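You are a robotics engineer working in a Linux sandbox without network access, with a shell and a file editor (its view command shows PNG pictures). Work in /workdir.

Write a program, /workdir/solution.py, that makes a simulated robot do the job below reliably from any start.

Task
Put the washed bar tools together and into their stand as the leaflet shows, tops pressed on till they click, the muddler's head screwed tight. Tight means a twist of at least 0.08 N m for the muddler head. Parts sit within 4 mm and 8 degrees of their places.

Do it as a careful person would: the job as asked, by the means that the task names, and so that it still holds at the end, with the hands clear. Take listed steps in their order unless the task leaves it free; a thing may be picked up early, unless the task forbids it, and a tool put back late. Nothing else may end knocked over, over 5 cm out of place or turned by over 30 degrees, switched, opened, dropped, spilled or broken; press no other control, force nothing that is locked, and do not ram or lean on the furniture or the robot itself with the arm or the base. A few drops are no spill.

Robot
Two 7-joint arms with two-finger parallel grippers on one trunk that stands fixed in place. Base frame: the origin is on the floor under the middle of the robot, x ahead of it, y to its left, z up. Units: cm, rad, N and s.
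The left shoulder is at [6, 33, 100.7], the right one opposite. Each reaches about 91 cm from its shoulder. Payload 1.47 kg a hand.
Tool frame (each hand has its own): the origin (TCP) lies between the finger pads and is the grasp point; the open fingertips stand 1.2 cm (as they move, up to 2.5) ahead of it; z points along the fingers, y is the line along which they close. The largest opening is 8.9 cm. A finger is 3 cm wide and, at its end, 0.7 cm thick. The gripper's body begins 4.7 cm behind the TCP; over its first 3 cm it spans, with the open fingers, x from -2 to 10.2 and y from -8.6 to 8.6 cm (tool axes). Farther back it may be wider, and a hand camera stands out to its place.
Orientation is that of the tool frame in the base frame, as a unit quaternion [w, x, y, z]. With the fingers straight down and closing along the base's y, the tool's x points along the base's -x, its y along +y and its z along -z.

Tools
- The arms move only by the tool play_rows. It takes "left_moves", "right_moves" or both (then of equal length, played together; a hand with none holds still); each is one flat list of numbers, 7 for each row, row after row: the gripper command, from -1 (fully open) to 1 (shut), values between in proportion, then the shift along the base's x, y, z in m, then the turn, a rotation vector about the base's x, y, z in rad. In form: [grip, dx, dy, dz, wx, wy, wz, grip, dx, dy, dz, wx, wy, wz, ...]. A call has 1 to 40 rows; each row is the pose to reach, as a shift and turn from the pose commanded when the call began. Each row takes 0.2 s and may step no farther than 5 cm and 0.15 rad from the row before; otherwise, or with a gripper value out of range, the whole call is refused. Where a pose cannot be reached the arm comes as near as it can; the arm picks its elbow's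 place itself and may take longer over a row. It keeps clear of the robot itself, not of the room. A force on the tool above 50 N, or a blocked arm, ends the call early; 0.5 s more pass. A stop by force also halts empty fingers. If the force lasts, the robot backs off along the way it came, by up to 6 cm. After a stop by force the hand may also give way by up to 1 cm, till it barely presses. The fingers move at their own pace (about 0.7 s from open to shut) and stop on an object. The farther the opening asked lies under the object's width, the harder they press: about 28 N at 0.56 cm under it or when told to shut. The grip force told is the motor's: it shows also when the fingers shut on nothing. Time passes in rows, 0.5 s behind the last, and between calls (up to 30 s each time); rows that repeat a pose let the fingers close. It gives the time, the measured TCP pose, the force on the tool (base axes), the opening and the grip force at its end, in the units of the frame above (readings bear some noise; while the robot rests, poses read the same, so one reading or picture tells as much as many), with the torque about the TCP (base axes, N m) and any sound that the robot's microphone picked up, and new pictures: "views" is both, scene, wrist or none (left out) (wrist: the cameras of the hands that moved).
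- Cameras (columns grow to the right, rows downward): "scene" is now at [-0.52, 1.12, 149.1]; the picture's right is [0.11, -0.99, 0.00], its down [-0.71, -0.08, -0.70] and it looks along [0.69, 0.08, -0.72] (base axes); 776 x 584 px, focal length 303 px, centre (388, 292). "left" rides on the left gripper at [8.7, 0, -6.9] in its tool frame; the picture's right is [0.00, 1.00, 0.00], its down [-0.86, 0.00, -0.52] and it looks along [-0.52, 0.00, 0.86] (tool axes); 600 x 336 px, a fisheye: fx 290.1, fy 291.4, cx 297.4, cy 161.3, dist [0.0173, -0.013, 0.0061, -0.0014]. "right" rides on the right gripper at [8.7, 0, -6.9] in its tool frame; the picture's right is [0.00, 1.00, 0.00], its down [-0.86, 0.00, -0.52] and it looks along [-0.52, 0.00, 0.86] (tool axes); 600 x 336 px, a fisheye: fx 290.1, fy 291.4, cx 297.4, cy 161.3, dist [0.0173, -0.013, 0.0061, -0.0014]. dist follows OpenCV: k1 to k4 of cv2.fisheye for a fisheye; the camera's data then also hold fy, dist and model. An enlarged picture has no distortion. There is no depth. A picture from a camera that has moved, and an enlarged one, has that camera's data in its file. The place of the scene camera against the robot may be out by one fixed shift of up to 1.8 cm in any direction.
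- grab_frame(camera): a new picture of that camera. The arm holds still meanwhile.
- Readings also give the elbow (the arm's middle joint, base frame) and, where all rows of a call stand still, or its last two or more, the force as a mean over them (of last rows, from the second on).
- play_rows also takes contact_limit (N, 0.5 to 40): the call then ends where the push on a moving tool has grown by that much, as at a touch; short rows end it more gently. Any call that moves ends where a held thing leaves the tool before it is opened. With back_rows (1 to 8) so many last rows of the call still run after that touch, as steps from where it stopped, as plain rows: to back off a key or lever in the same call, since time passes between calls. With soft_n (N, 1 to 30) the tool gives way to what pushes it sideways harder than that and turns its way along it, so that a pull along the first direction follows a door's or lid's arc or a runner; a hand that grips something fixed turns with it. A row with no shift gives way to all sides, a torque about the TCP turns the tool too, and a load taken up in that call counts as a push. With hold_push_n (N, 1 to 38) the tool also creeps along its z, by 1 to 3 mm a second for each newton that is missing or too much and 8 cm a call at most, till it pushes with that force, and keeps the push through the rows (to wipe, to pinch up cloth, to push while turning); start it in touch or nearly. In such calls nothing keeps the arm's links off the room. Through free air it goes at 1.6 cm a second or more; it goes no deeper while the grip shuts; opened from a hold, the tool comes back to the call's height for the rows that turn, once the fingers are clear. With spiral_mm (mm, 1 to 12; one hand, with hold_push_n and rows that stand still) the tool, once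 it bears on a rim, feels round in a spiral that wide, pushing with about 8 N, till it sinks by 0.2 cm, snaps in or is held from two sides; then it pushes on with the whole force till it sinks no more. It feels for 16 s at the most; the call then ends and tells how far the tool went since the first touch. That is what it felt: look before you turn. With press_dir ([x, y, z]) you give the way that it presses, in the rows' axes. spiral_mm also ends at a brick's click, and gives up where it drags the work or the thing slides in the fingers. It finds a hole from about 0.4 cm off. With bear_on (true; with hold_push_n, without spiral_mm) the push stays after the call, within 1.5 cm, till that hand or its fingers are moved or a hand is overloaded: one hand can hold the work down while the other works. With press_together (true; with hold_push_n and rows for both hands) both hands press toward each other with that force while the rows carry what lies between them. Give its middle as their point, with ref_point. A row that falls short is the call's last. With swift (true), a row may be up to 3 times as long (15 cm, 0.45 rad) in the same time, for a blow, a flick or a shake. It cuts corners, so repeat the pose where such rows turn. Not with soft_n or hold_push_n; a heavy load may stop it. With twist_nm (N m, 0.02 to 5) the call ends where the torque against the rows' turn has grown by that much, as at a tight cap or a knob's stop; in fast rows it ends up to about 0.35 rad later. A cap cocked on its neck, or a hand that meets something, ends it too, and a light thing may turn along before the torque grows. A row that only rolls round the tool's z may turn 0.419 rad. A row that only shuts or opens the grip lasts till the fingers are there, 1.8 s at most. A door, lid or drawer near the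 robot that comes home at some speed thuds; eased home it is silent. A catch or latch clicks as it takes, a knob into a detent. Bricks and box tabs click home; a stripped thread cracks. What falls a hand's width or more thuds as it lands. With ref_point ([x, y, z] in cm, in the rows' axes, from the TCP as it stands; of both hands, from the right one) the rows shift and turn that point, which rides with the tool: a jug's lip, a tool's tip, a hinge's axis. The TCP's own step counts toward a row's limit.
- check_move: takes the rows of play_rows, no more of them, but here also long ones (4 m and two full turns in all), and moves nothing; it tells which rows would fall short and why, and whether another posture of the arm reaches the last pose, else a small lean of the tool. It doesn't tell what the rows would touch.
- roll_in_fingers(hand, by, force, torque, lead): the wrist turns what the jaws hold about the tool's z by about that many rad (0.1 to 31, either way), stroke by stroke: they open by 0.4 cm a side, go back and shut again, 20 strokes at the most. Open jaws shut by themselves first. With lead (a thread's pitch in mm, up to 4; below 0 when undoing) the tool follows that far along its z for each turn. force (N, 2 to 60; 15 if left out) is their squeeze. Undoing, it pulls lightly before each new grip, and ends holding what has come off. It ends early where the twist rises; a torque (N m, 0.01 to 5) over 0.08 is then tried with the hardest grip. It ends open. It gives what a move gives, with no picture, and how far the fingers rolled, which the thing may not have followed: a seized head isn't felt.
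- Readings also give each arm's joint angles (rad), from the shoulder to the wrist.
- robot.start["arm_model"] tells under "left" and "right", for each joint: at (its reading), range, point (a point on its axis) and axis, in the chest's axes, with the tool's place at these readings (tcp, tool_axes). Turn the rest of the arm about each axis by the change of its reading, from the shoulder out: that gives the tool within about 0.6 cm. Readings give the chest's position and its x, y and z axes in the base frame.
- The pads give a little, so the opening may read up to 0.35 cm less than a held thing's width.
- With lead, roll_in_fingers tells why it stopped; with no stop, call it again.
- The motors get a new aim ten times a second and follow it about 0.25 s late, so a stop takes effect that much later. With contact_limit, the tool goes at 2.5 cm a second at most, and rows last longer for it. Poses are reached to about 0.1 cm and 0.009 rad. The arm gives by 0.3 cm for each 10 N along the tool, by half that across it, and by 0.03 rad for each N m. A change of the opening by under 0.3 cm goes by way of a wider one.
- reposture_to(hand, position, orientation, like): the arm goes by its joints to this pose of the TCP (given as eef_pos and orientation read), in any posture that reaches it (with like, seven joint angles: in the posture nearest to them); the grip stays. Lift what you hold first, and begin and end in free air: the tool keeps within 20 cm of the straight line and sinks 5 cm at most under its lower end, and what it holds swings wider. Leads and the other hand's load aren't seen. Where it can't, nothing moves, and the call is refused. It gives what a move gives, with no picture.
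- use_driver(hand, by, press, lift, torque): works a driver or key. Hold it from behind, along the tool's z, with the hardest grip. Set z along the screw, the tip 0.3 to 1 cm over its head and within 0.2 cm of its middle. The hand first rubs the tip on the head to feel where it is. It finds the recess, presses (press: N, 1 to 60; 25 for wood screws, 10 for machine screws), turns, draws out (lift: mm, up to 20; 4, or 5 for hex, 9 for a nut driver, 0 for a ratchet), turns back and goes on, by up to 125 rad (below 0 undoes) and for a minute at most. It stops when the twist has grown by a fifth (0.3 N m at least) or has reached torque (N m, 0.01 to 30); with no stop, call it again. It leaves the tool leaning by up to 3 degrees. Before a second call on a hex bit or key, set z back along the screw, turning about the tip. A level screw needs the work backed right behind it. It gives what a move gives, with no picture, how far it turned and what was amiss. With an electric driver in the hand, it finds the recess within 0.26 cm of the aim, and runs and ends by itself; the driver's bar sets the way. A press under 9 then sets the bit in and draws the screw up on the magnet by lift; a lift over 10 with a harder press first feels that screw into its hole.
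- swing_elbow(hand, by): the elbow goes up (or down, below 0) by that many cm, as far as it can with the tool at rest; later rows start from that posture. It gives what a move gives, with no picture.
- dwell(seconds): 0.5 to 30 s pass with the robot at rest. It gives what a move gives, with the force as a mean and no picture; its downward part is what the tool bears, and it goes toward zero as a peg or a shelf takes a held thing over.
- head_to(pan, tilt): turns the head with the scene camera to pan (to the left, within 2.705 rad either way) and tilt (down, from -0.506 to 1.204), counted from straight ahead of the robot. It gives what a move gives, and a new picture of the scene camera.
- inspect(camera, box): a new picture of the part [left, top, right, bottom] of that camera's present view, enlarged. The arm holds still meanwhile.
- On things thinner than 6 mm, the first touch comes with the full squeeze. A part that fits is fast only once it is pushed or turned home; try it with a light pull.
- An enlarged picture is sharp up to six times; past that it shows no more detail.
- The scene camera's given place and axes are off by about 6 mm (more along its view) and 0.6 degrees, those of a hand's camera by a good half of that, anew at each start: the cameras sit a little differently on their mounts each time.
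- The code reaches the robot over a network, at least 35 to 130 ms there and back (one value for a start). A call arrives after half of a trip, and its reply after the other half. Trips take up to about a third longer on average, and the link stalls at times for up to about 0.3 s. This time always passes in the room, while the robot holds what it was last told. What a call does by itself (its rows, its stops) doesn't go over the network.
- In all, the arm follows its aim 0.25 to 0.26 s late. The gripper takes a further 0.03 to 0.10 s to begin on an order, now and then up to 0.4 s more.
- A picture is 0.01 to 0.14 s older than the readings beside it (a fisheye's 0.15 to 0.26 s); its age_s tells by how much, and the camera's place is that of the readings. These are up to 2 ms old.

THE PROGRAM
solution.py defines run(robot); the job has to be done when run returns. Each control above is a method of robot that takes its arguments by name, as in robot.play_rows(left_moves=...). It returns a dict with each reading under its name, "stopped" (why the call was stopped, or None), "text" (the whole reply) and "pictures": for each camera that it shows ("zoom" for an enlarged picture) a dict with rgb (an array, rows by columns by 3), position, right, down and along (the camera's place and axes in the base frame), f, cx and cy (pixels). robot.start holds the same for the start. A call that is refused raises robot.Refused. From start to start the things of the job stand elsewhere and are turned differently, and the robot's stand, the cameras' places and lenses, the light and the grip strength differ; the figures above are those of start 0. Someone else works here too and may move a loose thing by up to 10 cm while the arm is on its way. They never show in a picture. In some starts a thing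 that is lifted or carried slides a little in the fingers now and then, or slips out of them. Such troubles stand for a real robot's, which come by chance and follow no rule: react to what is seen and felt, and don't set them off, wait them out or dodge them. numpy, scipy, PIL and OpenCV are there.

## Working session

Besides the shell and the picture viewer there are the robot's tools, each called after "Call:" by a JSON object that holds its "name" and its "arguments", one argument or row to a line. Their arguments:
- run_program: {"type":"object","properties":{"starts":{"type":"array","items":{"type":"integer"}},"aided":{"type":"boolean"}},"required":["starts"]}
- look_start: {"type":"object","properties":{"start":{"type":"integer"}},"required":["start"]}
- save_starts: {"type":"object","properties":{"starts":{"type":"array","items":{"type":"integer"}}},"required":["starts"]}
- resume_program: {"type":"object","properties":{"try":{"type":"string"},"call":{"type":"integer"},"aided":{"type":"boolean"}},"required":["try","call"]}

Start 0 reads:
t: 0.0
left_eef_pos: [36.77, 13.55, 111.77]
left_orientation: [0.0, 0.0, 1.0, 0.0]
left_wrist_force: [0.9, -0.3, -0.1]
left_torque: [0.01, -0.01, -0.02]
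left_finger_gap: 8.89
left_grip_force: 0.0
left_joint angles: [0.723, -0.374, -0.124, 1.977, -0.045, 1.536, -2.532]
left_elbow: [2.02, 37.58, 129.93]
right_eef_pos: [40.23, -22.88, 109.83]
right_orientation: [0.0, 0.0, 1.0, 0.0]
right_wrist_force: [-0.4, -0.2, -0.2]
right_torque: [0.02, -0.01, 0.0]
right_finger_gap: 8.88
right_grip_force: 0.1
right_joint angles: [1.361, -0.63, -0.749, 2.037, -0.414, 1.593, -2.433]
right_elbow: [6.63, -47.64, 126.54]
chest position: [0.0, 0.0, 100.7]
chest axes: [[1.0, -0.0002, 0.0], [0.0002, 1.0, 0.0], [0.0, 0.0, 1.0]]
head pan, tilt: [0.115, 0.798]
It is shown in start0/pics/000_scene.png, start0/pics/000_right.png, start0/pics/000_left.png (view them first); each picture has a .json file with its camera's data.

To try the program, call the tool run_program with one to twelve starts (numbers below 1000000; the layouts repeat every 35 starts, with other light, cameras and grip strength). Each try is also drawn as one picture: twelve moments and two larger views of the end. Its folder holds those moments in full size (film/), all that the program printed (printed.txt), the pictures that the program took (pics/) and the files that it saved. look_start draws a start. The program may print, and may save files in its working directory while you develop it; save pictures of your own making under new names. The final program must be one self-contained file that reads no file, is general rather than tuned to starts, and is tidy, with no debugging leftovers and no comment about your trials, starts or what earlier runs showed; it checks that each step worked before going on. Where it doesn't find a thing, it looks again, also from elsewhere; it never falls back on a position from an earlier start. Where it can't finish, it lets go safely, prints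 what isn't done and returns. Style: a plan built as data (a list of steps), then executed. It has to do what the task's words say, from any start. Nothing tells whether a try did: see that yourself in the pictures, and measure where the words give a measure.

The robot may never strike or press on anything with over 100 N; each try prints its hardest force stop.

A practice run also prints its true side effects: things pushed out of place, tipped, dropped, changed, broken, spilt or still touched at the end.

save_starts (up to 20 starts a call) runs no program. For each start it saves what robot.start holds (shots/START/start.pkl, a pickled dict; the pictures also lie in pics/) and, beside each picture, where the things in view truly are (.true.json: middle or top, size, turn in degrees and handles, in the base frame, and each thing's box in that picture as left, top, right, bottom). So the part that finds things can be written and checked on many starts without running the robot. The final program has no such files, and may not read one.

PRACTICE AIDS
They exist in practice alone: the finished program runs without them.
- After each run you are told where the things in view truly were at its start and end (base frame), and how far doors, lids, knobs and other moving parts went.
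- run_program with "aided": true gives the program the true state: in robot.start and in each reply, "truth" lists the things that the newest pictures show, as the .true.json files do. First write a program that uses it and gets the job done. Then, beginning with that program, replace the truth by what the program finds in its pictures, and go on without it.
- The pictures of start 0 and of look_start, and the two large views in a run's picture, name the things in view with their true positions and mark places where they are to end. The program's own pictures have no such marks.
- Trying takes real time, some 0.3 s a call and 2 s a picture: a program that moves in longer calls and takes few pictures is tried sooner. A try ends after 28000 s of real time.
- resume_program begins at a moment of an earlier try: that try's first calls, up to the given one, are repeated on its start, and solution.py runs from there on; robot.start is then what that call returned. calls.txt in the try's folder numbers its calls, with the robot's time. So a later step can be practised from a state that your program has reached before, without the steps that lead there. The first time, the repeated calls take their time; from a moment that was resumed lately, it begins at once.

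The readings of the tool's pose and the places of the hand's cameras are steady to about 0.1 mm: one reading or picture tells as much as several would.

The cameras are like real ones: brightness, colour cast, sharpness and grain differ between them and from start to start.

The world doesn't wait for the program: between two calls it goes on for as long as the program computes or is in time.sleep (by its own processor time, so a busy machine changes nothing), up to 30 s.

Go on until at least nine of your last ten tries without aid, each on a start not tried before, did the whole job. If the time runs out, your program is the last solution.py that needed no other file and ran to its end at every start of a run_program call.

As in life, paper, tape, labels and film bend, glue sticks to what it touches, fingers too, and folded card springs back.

```bash
cd /workdir; ls -laR . | head -50; cat start0/pics/*.json; nproc; free -g; python3 --version; pip list 2>/dev/null
```

```text
.:
total 16
drwxr-xr-x  4 agent agent 4096 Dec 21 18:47 .
drwxr-xr-x 22 root  root  4096 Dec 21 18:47 ..
drwxr-xr-x  2 agent agent 4096 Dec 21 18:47 pics
drwxr-xr-x  3 agent agent 4096 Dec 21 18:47 start0

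./pics:
total 8
drwxr-xr-x 2 agent agent 4096 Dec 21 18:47 .
drwxr-xr-x 4 agent agent 4096 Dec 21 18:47 ..

./start0:
total 12
drwxr-xr-x 3 agent agent 4096 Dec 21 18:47 .
drwxr-xr-x 4 agent agent 4096 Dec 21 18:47 ..
drwxr-xr-x 2 agent agent 4096 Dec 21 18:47 pics

./start0/pics:
total 1132
drwxr-xr-x 2 agent agent   4096 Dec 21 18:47 .
drwxr-xr-x 3 agent agent   4096 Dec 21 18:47 ..
-rw-r--r-- 1 agent agent    270 Jan  1  1970 000_left.json
-rw-r--r-- 1 agent agent 282792 Jan  1  1970 000_left.png
-rw-r--r-- 1 agent agent    272 Jan  1  1970 000_right.json
-rw-r--r-- 1 agent agent 277151 Jan  1  1970 000_right.png
-rw-r--r-- 1 agent agent    193 Jan  1  1970 000_scene.json
-rw-r--r-- 1 agent agent 571775 Jan  1  1970 000_scene.png
{"position": [28.1, 13.59, 118.66], "right": [0.0008, 1.0, -0.0001], "down": [0.8558, -0.0006, 0.5173], "along": [0.5173, -0.0005, -0.8558], "f": 290.1, "cx": 297.4, "cy": 161.3, "fy": 291.4, "dist": [0.0173, -0.013, 0.0061, -0.0014], "model": "fisheye", "age_s": 0.205}{"position": [31.56, -22.86, 116.74], "right": [0.0005, 1.0, -0.0005], "down": [0.8557, -0.0002, 0.5175], "along": [0.5175, -0.0007, -0.8557], "f": 290.1, "cx": 297.4, "cy": 161.3, "fy": 291.4, "dist": [0.0173, -0.013, 0.0061, -0.0014], "model": "fisheye", "age_s": 0.235}{"position": [-0.52, 1.12, 149.1], "right": [0.114, -0.9935, 0.0], "down": [-0.7108, -0.0816, -0.6986], "along": [0.6941, 0.0797, -0.7155], "f": 303.3, "cx": 388.0, "cy": 292.0, "age_s": 0.037}2
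               total        used        free      shared  buff/cache   available
Mem:               3           0           3           0           0           3
Swap:              0           0           0
Python 3.13.15
```

View /workdir/start0/pics/000_scene.png

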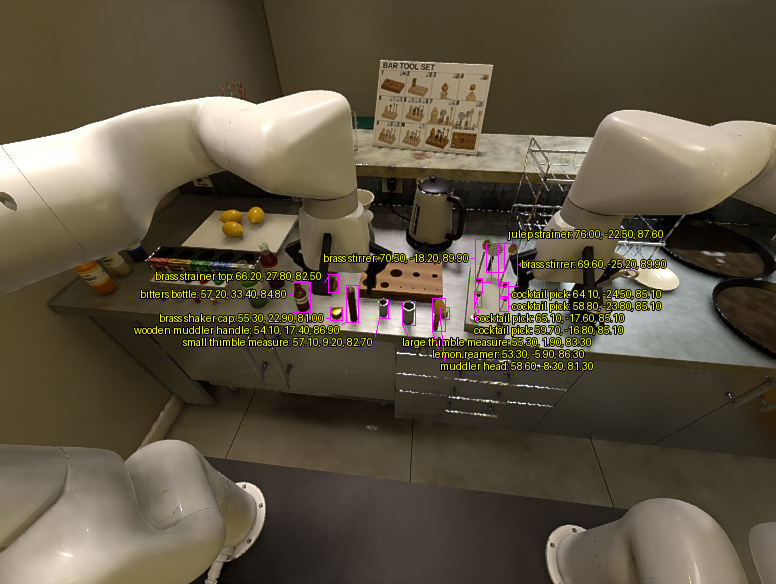

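View /workdir/start0/pics/000_right.png

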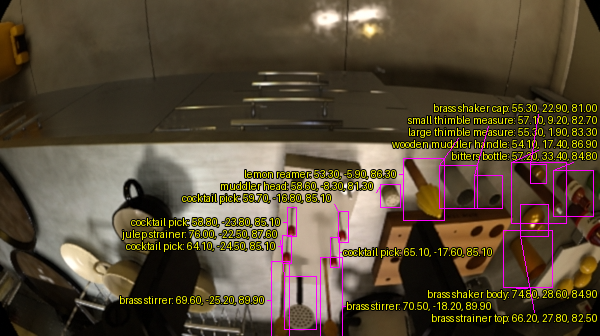

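View /workdir/start0/pics/000_left.png

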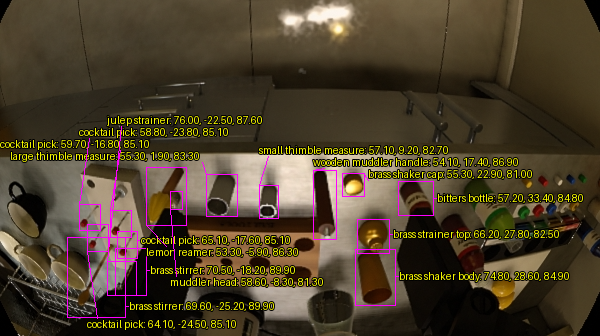

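Call:
{"name": "save_starts", "arguments": {
  "starts": [0,1,2,3,4,5,6,7,8,9,10,11,12,13,14,15,16,17,18,19]
}}

```text
shots/0: start.pkl, pics/000_scene.true.json, pics/000_right.true.json, pics/000_left.true.json
shots/1: start.pkl, pics/000_scene.true.json, pics/000_right.true.json, pics/000_left.true.json
shots/2: start.pkl, pics/000_scene.true.json, pics/000_right.true.json, pics/000_left.true.json
shots/3: start.pkl, pics/000_scene.true.json, pics/000_right.true.json, pics/000_left.true.json
shots/4: start.pkl, pics/000_scene.true.json, pics/000_right.true.json, pics/000_left.true.json
shots/5: start.pkl, pics/000_scene.true.json, pics/000_right.true.json, pics/000_left.true.json
shots/6: start.pkl, pics/000_scene.true.json, pics/000_right.true.json, pics/000_left.true.json
shots/7: start.pkl, pics/000_scene.true.json, pics/000_right.true.json, pics/000_left.true.json
shots/8: start.pkl, pics/000_scene.true.json, pics/000_right.true.json, pics/000_left.true.json
shots/9: start.pkl, pics/000_scene.true.json, pics/000_right.true.json, pics/000_left.true.json
shots/10: start.pkl, pics/000_scene.true.json, pics/000_right.true.json, pics/000_left.true.json
shots/11: start.pkl, pics/000_scene.true.json, pics/000_right.true.json, pics/000_left.true.json
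shots/12: start.pkl, pics/000_scene.true.json, pics/000_right.true.json, pics/000_left.true.json
shots/13: start.pkl, pics/000_scene.true.json, pics/000_right.true.json, pics/000_left.true.json
shots/14: start.pkl, pics/000_scene.true.json, pics/000_right.true.json, pics/000_left.true.json
shots/15: start.pkl, pics/000_scene.true.json, pics/000_right.true.json, pics/000_left.true.json
shots/16: start.pkl, pics/000_scene.true.json, pics/000_right.true.json, pics/000_left.true.json
shots/17: start.pkl, pics/000_scene.true.json, pics/000_right.true.json, pics/000_left.true.json
shots/18: start.pkl, pics/000_scene.true.json, pics/000_right.true.json, pics/000_left.true.json
shots/19: start.pkl, pics/000_scene.true.json, pics/000_right.true.json, pics/000_left.true.json
```

```bash
cd /workdir; cat > solution.py <<'EOF'
import numpy as np
def run(robot):
    s = robot.start
    for k,v in s.items():
        if k!='pictures': print(k, v)
    r = robot.inspect(camera='scene', box=[368,52,500,160])
    print(r['text'])
    print({k:v for k,v in r['pictures']['zoom'].items() if k!='rgb'}, r['pictures']['zoom']['rgb'].shape)
    r = robot.inspect(camera='scene', box=[372,62,436,112])
    r = robot.inspect(camera='scene', box=[430,62,494,112])
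    r = robot.inspect(camera='scene', box=[372,108,436,158])
    r = robot.inspect(camera='scene', box=[426,108,490,158])
    r = robot.inspect(camera='scene', box=[280,220,540,350])
    r = robot.inspect(camera='scene', box=[430,225,550,340])
    r = robot.inspect(camera='scene', box=[340,245,460,340])
    r = robot.inspect(camera='left', box=[60,140,460,330])
    print({k:v for k,v in r['pictures']['zoom'].items() if k!='rgb'}, r['pictures']['zoom']['rgb'].shape)
EOF
```

```text
(no output)
```

Call:
{"name": "run_program", "arguments": {
  "starts": [0],
  "aided": true
}}

```text
start 0: the program ran to its end; ended at 1 s after 9 calls; force stops 0; side effects: none; picture: runs/002_start0/film.png
truly, at the start (base frame, cm): brass shaker body middle [74.8, 28.6, 84.9], turned -86.0 degrees; bitters bottle middle [57.2, 33.4, 84.8], turned -75.0 degrees; wooden muddler handle middle [54.1, 17.4, 86.9], turned -72.0 degrees; large thimble measure middle [55.3, 1.9, 83.3], turned 49.0 degrees; small thimble measure middle [57.1, 9.2, 82.7], turned 44.0 degrees; brass stirrer middle [70.5, -18.2, 89.9], turned -98.0 degrees; brass stirrer middle [69.6, -25.2, 89.9], turned -98.0 degrees; cocktail pick middle [65.1, -17.6, 85.1], turned -98.0 degrees; cocktail pick middle [59.7, -16.8, 85.1], turned -98.0 degrees; cocktail pick middle [64.1, -24.5, 85.1], turned -98.0 degrees; cocktail pick middle [58.8, -23.8, 85.1], turned -98.0 degrees; julep strainer middle [76.0, -22.5, 87.6], turned -98.0 degrees; lemon reamer middle [53.3, -5.9, 86.3], turned -1.0 degrees; brass strainer top middle [66.2, 27.8, 82.5], turned 175.0 degrees; brass shaker cap middle [55.3, 22.9, 81.0], turned 91.0 degrees; muddler head middle [58.6, -8.3, 81.3], turned 62.0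 degrees
truly, at the end (base frame, cm): brass shaker body middle [74.8, 28.6, 84.9], turned -86.0 degrees; bitters bottle middle [57.2, 33.4, 84.8], turned -75.0 degrees; wooden muddler handle middle [54.1, 17.4, 86.9], turned -72.0 degrees; large thimble measure middle [55.3, 1.9, 83.3], turned 49.0 degrees; small thimble measure middle [57.1, 9.2, 82.7], turned 44.0 degrees; brass stirrer middle [70.5, -18.2, 89.9], turned -98.0 degrees; brass stirrer middle [69.6, -25.2, 89.9], turned -98.0 degrees; cocktail pick middle [65.1, -17.6, 85.1], turned -98.0 degrees; cocktail pick middle [59.7, -16.8, 85.1], turned -98.0 degrees; cocktail pick middle [64.1, -24.5, 85.1], turned -98.0 degrees; cocktail pick middle [58.8, -23.8, 85.1], turned -98.0 degrees; julep strainer middle [76.0, -22.5, 87.6], turned -98.0 degrees; lemon reamer middle [53.3, -5.9, 86.3], turned -1.0 degrees; brass strainer top middle [66.2, 27.8, 82.5], turned 175.0 degrees; brass shaker cap middle [55.3, 22.9, 81.0], turned 91.0 degrees; muddler head middle [58.6, -8.3, 81.3], turned 62.0 degrees
 92.6]}, {'name': 'brass strainer top', 'centre': [66.2, 27.8, 82.5], 'size': [5.7, 5.7, 5.1], 'yaw': 175.0, 'tilt': 0, 'foot_top_z': [80.0, 85.1]}, {'name': 'brass shaker cap', 'centre': [55.3, 22.9, 81.0], 'size': [3.2, 3.2, 2.1], 'yaw': 91.0, 'tilt': 0, 'foot_top_z': [80.0, 82.1]}, {'name': 'muddler head', 'centre': [58.6, -8.3, 81.3], 'size': [2.7, 2.7, 2.7], 'yaw': 62.0, 'tilt': 0, 'foot_top_z': [80.0, 82.7]}]
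arm_model {'left': {'at': [0.72309, -0.37402, -0.12322, 1.97676, -0.04503, 1.53641, -2.53195], 'range': [[-3.05433, 3.05433], [-2.02458, 2.05949], [-3.05433, 3.05433], [-0.05236, 3.15905], [-3.05433, 3.05433], [-1.65806, 3.10669], [-3.05433, 3.05433]], 'point': [[6.0, 33.0, 0.0], [6.0, 33.0, 0.0], [-2.03, 40.08, 27.27], [2.04, 37.36, 29.18], [30.51, 17.89, 35.74], [30.51, 17.89, 35.74], [36.74, 13.54, 26.04]], 'axis': [[0.0, 0.0, -1.0], [0.6617, 0.7498, 0.0], [0.274, -0.2418, -0.9308], [0.5708, 0.8198, -0.0449], [-0.8193, 0.5723, 0.0344], [0.5727, 0.8198, 0.0], [0.0, 0.0, 1.0]], 'slides': [False, False, False, False, False, False, False], 'tcp': [36.74, 13.54, 11.06], 'tool_axes': [[-1.0, 0.0002, 0.0], [0.0002, 1.0, 0.0], [0.0, 0.0, -1.0]]}, 'right': {'at': [1.36223, -0.63059, -0.74857, 2.03662, -0.41329, 1.59366, -2.43316], 'range': [[-3.05433, 3.05433], [-2.02458, 2.05949], [-3.05433, 3.05433], [-0.05236, 3.15905], [-3.05433, 3.05433], [-1.65806, 3.10669], [-3.05433, 3.05433]], 'point': [[6.0, -33.0, 0.0], [6.0, -33.0, 0.0], [2.42, -49.9, 23.67], [6.56, -47.6, 25.93], [34.46, -27.79, 33.82], [34.46, -27.79, 33.82], [40.24, -22.85, 24.12]], 'axis': [[0.0, 0.0, 1.0], [-0.9783, 0.2071, 0.0], [-0.1221, -0.5768, 0.8077], [-0.603, 0.6895, 0.4012], [0.7592, 0.6505, 0.0231], [-0.6506, 0.7594, -0.0002], [0.0003, -0.0001, -1.0]], 'slides': [False, False, False, False, False, False, False], 'tcp': [40.24, -22.85, 9.14], 'tool_axes': [[-1.0, 0.0, -0.0003], [0.0, 1.0, -0.0001], [0.0003, -0.0001, -1.0]]}}
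5.41 times; it has an f, cx and cy of its own
{'position': array([ -0.52,   1.12, 149.1 ]), 'right': array([ 0.1143, -0.9935,  0.    ]), 'down': array([-0.7108, -0.0817, -0.6986]), 'along': array([ 0.694 ,  0.0798, -0.7155]), 'f': 1639.9, 'cx': 139.3, 'cy': 1297.8, 'age_s': 0.037} (584, 776, 3)
{'position': array([ 28.1 ,  13.6 , 118.66]), 'right': array([ 5.e-04,  1.e+00, -1.e-04]), 'down': array([ 8.558e-01, -4.000e-04,  5.173e-01]), 'along': array([ 5.173e-01, -4.000e-04, -8.558e-01]), 'f': 304.7, 'cx': 381.6, 'cy': 179.1, 'age_s': 0.217} (600, 600, 3)
```

```bash
cd /workdir; ls -R runs | head -50; cat runs/002_start0/printed.txt | cut -c1-6000 | head -40; cat runs/002_start0/calls.txt
```

```text
runs:
002_start0

runs/002_start0:
calls.txt
film
film.png
pics
printed.txt
solution.py

runs/002_start0/film:
00_0s.png
01_0s.png
02_0s.png
03_0s.png
04_0s.png
05_0s.png
06_1s.png
07_1s.png
08_1s.png
09_1s.png
10_1s.png
11_1s.png

runs/002_start0/pics:
000_left.json
000_left.png
000_right.json
000_right.png
000_scene.json
000_scene.png
001_zoom.json
001_zoom.png
002_zoom.json
002_zoom.png
003_zoom.json
003_zoom.png
004_zoom.json
004_zoom.png
005_zoom.json
005_zoom.png
006_zoom.json
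006_zoom.png
007_zoom.json
007_zoom.png
008_zoom.json
008_zoom.png
009_zoom.json
009_zoom.png
stopped None
text t: 0.0
left_eef_pos: [36.77, 13.55, 111.77]
left_orientation: [0.0, 0.0, 1.0, 0.0]
left_wrist_force: [0.9, -0.3, -0.1]
left_torque: [0.01, -0.01, -0.02]
left_finger_gap: 8.89
left_grip_force: 0.0
left_joint angles: [0.723, -0.374, -0.124, 1.977, -0.045, 1.536, -2.532]
left_elbow: [2.02, 37.58, 129.93]
right_eef_pos: [40.23, -22.88, 109.83]
right_orientation: [0.0, 0.0, 1.0, 0.0]
right_wrist_force: [-0.4, -0.2, -0.2]
right_torque: [0.02, -0.01, 0.0]
right_finger_gap: 8.88
right_grip_force: 0.1
right_joint angles: [1.361, -0.63, -0.749, 2.037, -0.414, 1.593, -2.433]
right_elbow: [6.63, -47.64, 126.54]
chest position: [0.0, 0.0, 100.7]
chest axes: [[1.0, -0.0002, 0.0], [0.0002, 1.0, 0.0], [0.0, 0.0, 1.0]]
head pan, tilt: [0.115, 0.798]
t 0.0
left_eef_pos [36.77, 13.55, 111.77]
left_orientation [0.0, 0.0, 1.0, 0.0]
left_wrist_force [0.9, -0.3, -0.1]
left_torque [0.01, -0.01, -0.02]
left_finger_gap 8.89
left_grip_force 0.0
left_joint angles [0.723, -0.374, -0.124, 1.977, -0.045, 1.536, -2.532]
left_elbow [2.02, 37.58, 129.93]
right_eef_pos [40.23, -22.88, 109.83]
right_orientation [0.0, 0.0, 1.0, 0.0]
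right_wrist_force [-0.4, -0.2, -0.2]
right_torque [0.02, -0.01, 0.0]
right_finger_gap 8.88
right_grip_force 0.1
right_joint angles [1.361, -0.63, -0.749, 2.037, -0.414, 1.593, -2.433]
right_elbow [6.63, -47.64, 126.54]
chest position [0.0, 0.0, 100.7]
chest axes [[1.0, -0.0002, 0.0], [0.0002, 1.0, 0.0], [0.0, 0.0, 1.0]]
1 0.1 s inspect
2 0.2 s inspect
3 0.3 s inspect
4 0.4 s inspect
5 0.5 s inspect
6 0.8 s inspect
7 0.9 s inspect
8 1.0 s inspect
9 1.1 s inspect
```

```bash
cd /workdir; sed -n 41,60p runs/002_start0/printed.txt | cut -c1-6000; cat shots/0/pics/000_scene.true.json
```

```text
head pan, tilt [0.115, 0.798]
truth [{'name': 'brass shaker body', 'centre': [74.8, 28.6, 84.9], 'size': [5.7, 5.6, 9.8], 'yaw': -86.0, 'tilt': 0, 'foot_top_z': [80.0, 89.8]}, {'name': 'bitters bottle', 'centre': [57.2, 33.4, 84.8], 'size': [3.8, 3.8, 9.6], 'yaw': -75.0, 'tilt': 0, 'foot_top_z': [80.0, 89.6]}, {'name': 'wooden muddler handle', 'centre': [54.1, 17.4, 86.9], 'size': [2.2, 2.2, 13.8], 'yaw': -72.0, 'tilt': 0, 'foot_top_z': [80.0, 93.8]}, {'name': 'large thimble measure', 'centre': [55.3, 1.9, 83.3], 'size': [3.4, 3.4, 6.6], 'yaw': 49.0, 'tilt': 0, 'foot_top_z': [80.0, 86.6]}, {'name': 'small thimble measure', 'centre': [57.1, 9.2, 82.7], 'size': [2.6, 2.6, 5.4], 'yaw': 44.0, 'tilt': 0, 'foot_top_z': [80.0, 85.4]}, {'name': 'brass stirrer', 'centre': [70.5, -18.2, 89.9], 'size': [2.2, 0.8, 18.7], 'yaw': -98.0, 'tilt': 0, 'foot_top_z': [80.6, 99.3]}, {'name': 'brass stirrer', 'centre': [69.6, -25.2, 89.9], 'size': [2.2, 0.8, 18.7], 'yaw': -98.0, 'tilt': 0, 'foot_top_z': [80.6, 99.3]}, {'name': 'cocktail pick', 'centre': [65.1, -17.6, 85.1], 'size': [1.2, 1.2, 9.0], 'yaw': -98.0, 'tilt': 2, 'foot_top_z': [80.6, 89.6]}, {'name': 'cocktail pick', 'centre': [59.7, -16.8, 85.1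], 'size': [1.2, 1.2, 9.0], 'yaw': -98.0, 'tilt': 2, 'foot_top_z': [80.6, 89.6]}, {'name': 'cocktail pick', 'centre': [64.1, -24.5, 85.1], 'size': [1.2, 1.2, 9.0], 'yaw': -98.0, 'tilt': 2, 'foot_top_z': [80.6, 89.6]}, {'name': 'cocktail pick', 'centre': [58.8, -23.8, 85.1], 'size': [1.2, 1.2, 9.0], 'yaw': -98.0, 'tilt': 2, 'foot_top_z': [80.6, 89.6]}, {'name': 'julep strainer', 'centre': [76.0, -22.5, 87.6], 'size': [5.0, 1.2, 14.0], 'yaw': -98.0, 'tilt': 0, 'foot_top_z': [80.6, 94.6]}, {'name': 'lemon reamer', 'centre': [53.3, -5.9, 86.3], 'size': [3.4, 3.4, 12.6], 'yaw': -1.0, 'tilt': 0, 'foot_top_z': [80.0, 92.6]}, {'name': 'brass strainer top', 'centre': [66.2, 27.8, 82.5], 'size': [5.7, 5.7, 5.1], 'yaw': 175.0, 'tilt': 0, 'foot_top_z': [80.0, 85.1]}, {'name': 'brass shaker cap', 'centre': [55.3, 22.9, 81.0], 'size': [3.2, 3.2, 2.1], 'yaw': 91.0, 'tilt': 0, 'foot_top_z': [80.0, 82.1]}, {'name': 'muddler head', 'centre': [58.6, -8.3, 81.3], 'size': [2.7, 2.7, 2.7], 'yaw': 62.0, 'tilt': 0, 'foot_top_z': [80.0, 82.7]}]
arm_model {'left': {'at': [0.72309, -0.37402, -0.12322, 1.97676, -0.04503, 1.53641, -2.53195], 'range': [[-3.05433, 3.05433], [-2.02458, 2.05949], [-3.05433, 3.05433], [-0.05236, 3.15905], [-3.05433, 3.05433], [-1.65806, 3.10669], [-3.05433, 3.05433]], 'point': [[6.0, 33.0, 0.0], [6.0, 33.0, 0.0], [-2.03, 40.08, 27.27], [2.04, 37.36, 29.18], [30.51, 17.89, 35.74], [30.51, 17.89, 35.74], [36.74, 13.54, 26.04]], 'axis': [[0.0, 0.0, -1.0], [0.6617, 0.7498, 0.0], [0.274, -0.2418, -0.9308], [0.5708, 0.8198, -0.0449], [-0.8193, 0.5723, 0.0344], [0.5727, 0.8198, 0.0], [0.0, 0.0, 1.0]], 'slides': [False, False, False, False, False, False, False], 'tcp': [36.74, 13.54, 11.06], 'tool_axes': [[-1.0, 0.0002, 0.0], [0.0002, 1.0, 0.0], [0.0, 0.0, -1.0]]}, 'right': {'at':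 [1.36223, -0.63059, -0.74857, 2.03662, -0.41329, 1.59366, -2.43316], 'range': [[-3.05433, 3.05433], [-2.02458, 2.05949], [-3.05433, 3.05433], [-0.05236, 3.15905], [-3.05433, 3.05433], [-1.65806, 3.10669], [-3.05433, 3.05433]], 'point': [[6.0, -33.0, 0.0], [6.0, -33.0, 0.0], [2.42, -49.9, 23.67], [6.56, -47.6, 25.93], [34.46, -27.79, 33.82], [34.46, -27.79, 33.82], [40.24, -22.85, 24.12]], 'axis': [[0.0, 0.0, 1.0], [-0.9783, 0.2071, 0.0], [-0.1221, -0.5768, 0.8077], [-0.603, 0.6895, 0.4012], [0.7592, 0.6505, 0.0231], [-0.6506, 0.7594, -0.0002], [0.0003, -0.0001, -1.0]], 'slides': [False, False, False, False, False, False, False], 'tcp': [40.24, -22.85, 9.14], 'tool_axes': [[-1.0, 0.0, -0.0003], [0.0, 1.0, -0.0001], [0.0003, -0.0001, -1.0]]}}
5.41 times; it has an f, cx and cy of its own
{'position': array([ -0.52,   1.12, 149.1 ]), 'right': array([ 0.1143, -0.9935,  0.    ]), 'down': array([-0.7108, -0.0817, -0.6986]), 'along': array([ 0.694 ,  0.0798, -0.7155]), 'f': 1639.9, 'cx': 139.3, 'cy': 1297.8, 'age_s': 0.037} (584, 776, 3)
{'position': array([ 28.1 ,  13.6 , 118.66]), 'right': array([ 5.e-04,  1.e+00, -1.e-04]), 'down': array([ 8.558e-01, -4.000e-04,  5.173e-01]), 'along': array([ 5.173e-01, -4.000e-04, -8.558e-01]), 'f': 304.7, 'cx': 381.6, 'cy': 179.1, 'age_s': 0.217} (600, 600, 3)
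{"time_s": 0.0, "things": [{"name": "brass shaker body", "centre": [74.8, 28.6, 84.9], "size": [5.7, 5.6, 9.8], "yaw": -86.0, "tilt": 0, "foot_top_z": [80.0, 89.8]}, {"name": "bitters bottle", "centre": [57.2, 33.4, 84.8], "size": [3.8, 3.8, 9.6], "yaw": -75.0, "tilt": 0, "foot_top_z": [80.0, 89.6], "box": [293, 282, 310, 312]}, {"name": "wooden muddler handle", "centre": [54.1, 17.4, 86.9], "size": [2.2, 2.2, 13.8], "yaw": -72.0, "tilt": 0, "foot_top_z": [80.0, 93.8], "box": [346, 285, 358, 322]}, {"name": "large thimble measure", "centre": [55.3, 1.9, 83.3], "size": [3.4, 3.4, 6.6], "yaw": 49.0, "tilt": 0, "foot_top_z": [80.0, 86.6], "box": [402, 301, 415, 325]}, {"name": "small thimble measure", "centre": [57.1, 9.2, 82.7], "size": [2.6, 2.6, 5.4], "yaw": 44.0, "tilt": 0, "foot_top_z": [80.0, 85.4], "box": [379, 299, 388, 318]}, {"name": "brass stirrer", "centre": [70.5, -18.2, 89.9], "size": [2.2, 0.8, 18.7], "yaw": -98.0, "tilt": 0, "foot_top_z": [80.6, 99.3], "box": [475, 239, 491, 282]}, {"name": "brass stirrer", "centre": [69.6, -25.2, 89.9], "size": [2.2, 0.8, 18.7], "yaw": -98.0, "tilt": 0, "foot_top_z": [80.6, 99.3], "box": [498, 243, 517, 286]}, {"name": "cocktail pick", "centre": [65.1, -17.6, 85.1], "size": [1.2, 1.2, 9.0], "yaw": -98.0, "tilt": 2, "foot_top_z": [80.6, 89.6], "box": [475, 278, 482, 293]}, {"name": "cocktail pick", "centre": [59.7, -16.8, 85.1], "size": [1.2, 1.2, 9.0], "yaw": -98.0, "tilt": 2, "foot_top_z": [80.6, 89.6], "box": [474, 291, 481, 307]}, {"name": "cocktail pick", "centre": [64.1, -24.5, 85.1], "size": [1.2, 1.2, 9.0], "yaw": -98.0, "tilt": 2, "foot_top_z": [80.6, 89.6], "box": [499, 282, 508, 298]}, {"name": "cocktail pick", "centre": [58.8, -23.8, 85.1], "size": [1.2, 1.2, 9.0], "yaw": -98.0, "tilt": 2, "foot_top_z": [80.6, 89.6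], "box": [499, 296, 508, 311]}, {"name": "julep strainer", "centre": [76.0, -22.5, 87.6], "size": [5.0, 1.2, 14.0], "yaw": -98.0, "tilt": 0, "foot_top_z": [80.6, 94.6], "box": [486, 243, 504, 272]}, {"name": "lemon reamer", "centre": [53.3, -5.9, 86.3], "size": [3.4, 3.4, 12.6], "yaw": -1.0, "tilt": 0, "foot_top_z": [80.0, 92.6], "box": [432, 298, 445, 331]}, {"name": "brass strainer top", "centre": [66.2, 27.8, 82.5], "size": [5.7, 5.7, 5.1], "yaw": 175.0, "tilt": 0, "foot_top_z": [80.0, 85.1], "box": [328, 274, 338, 292]}, {"name": "brass shaker cap", "centre": [55.3, 22.9, 81.0], "size": [3.2, 3.2, 2.1], "yaw": 91.0, "tilt": 0, "foot_top_z": [80.0, 82.1], "box": [330, 307, 342, 320]}, {"name": "muddler head", "centre": [58.6, -8.3, 81.3], "size": [2.7, 2.7, 2.7], "yaw": 62.0, "tilt": 0, "foot_top_z": [80.0, 82.7], "box": [440, 307, 449, 319]}]}
```

View /workdir/runs/002_start0/pics/001_zoom.png

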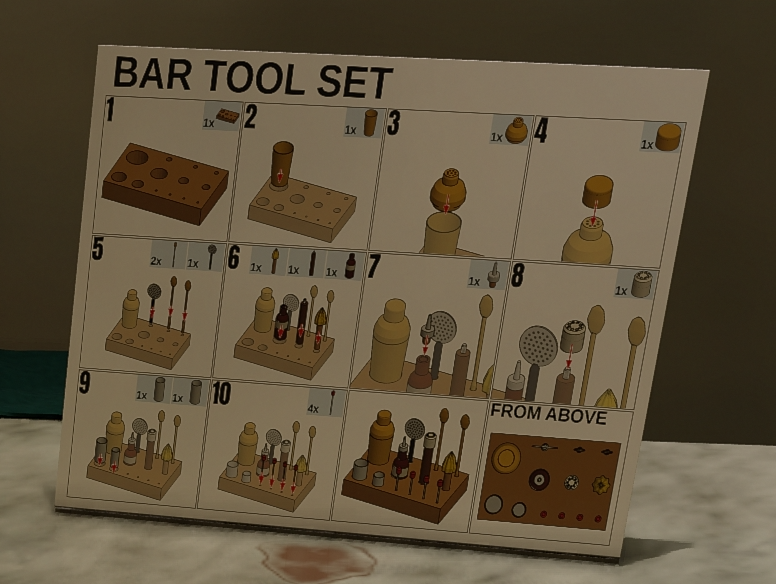

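View /workdir/runs/002_start0/pics/006_zoom.png

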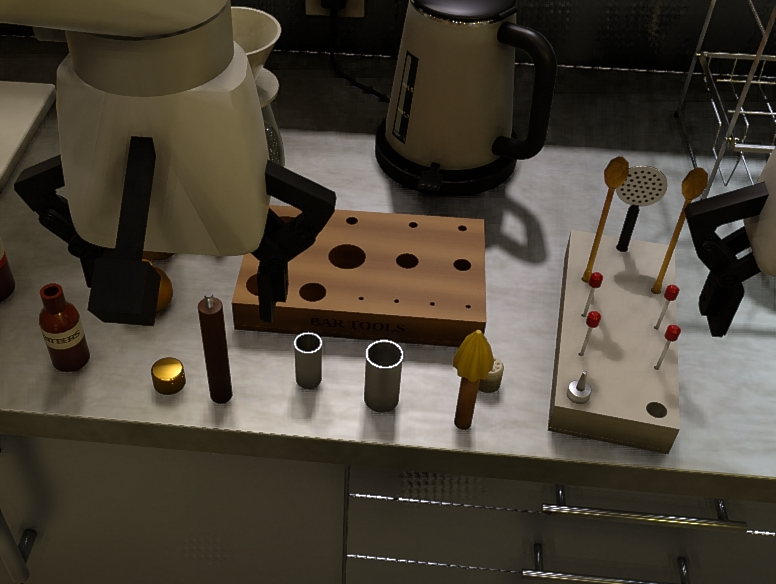

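View /workdir/runs/002_start0/film.png

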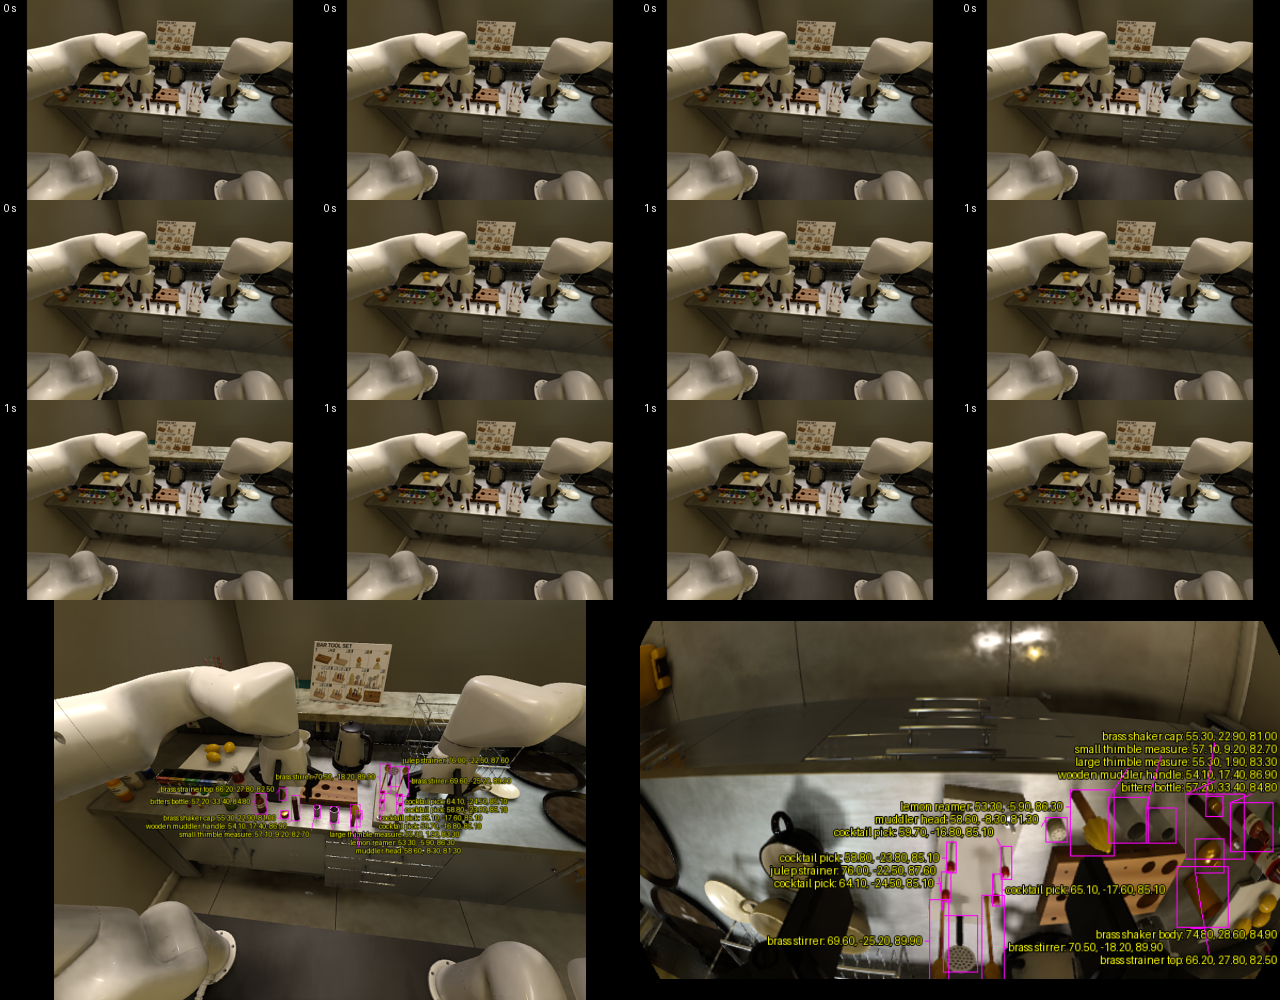

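```bash
cd /workdir; python3 -c "
from PIL import Image, ImageEnhance
im=Image.open('runs/002_start0/pics/001_zoom.png')
im=ImageEnhance.Brightness(im).enhance(1.7)
im.crop((60,80,400,380)).resize((1360,1200),Image.LANCZOS).save('/tmp/a.png')
im.crop((340,100,700,410)).resize((1440,1240),Image.LANCZOS).save('/tmp/b.png')
im.crop((60,360,350,530)).resize((1450,850),Image.LANCZOS).save('/tmp/c.png')
im.crop((330,380,640,550)).resize((1550,850),Image.LANCZOS).save('/tmp/d.png')
"
```

```text
(no output)
```

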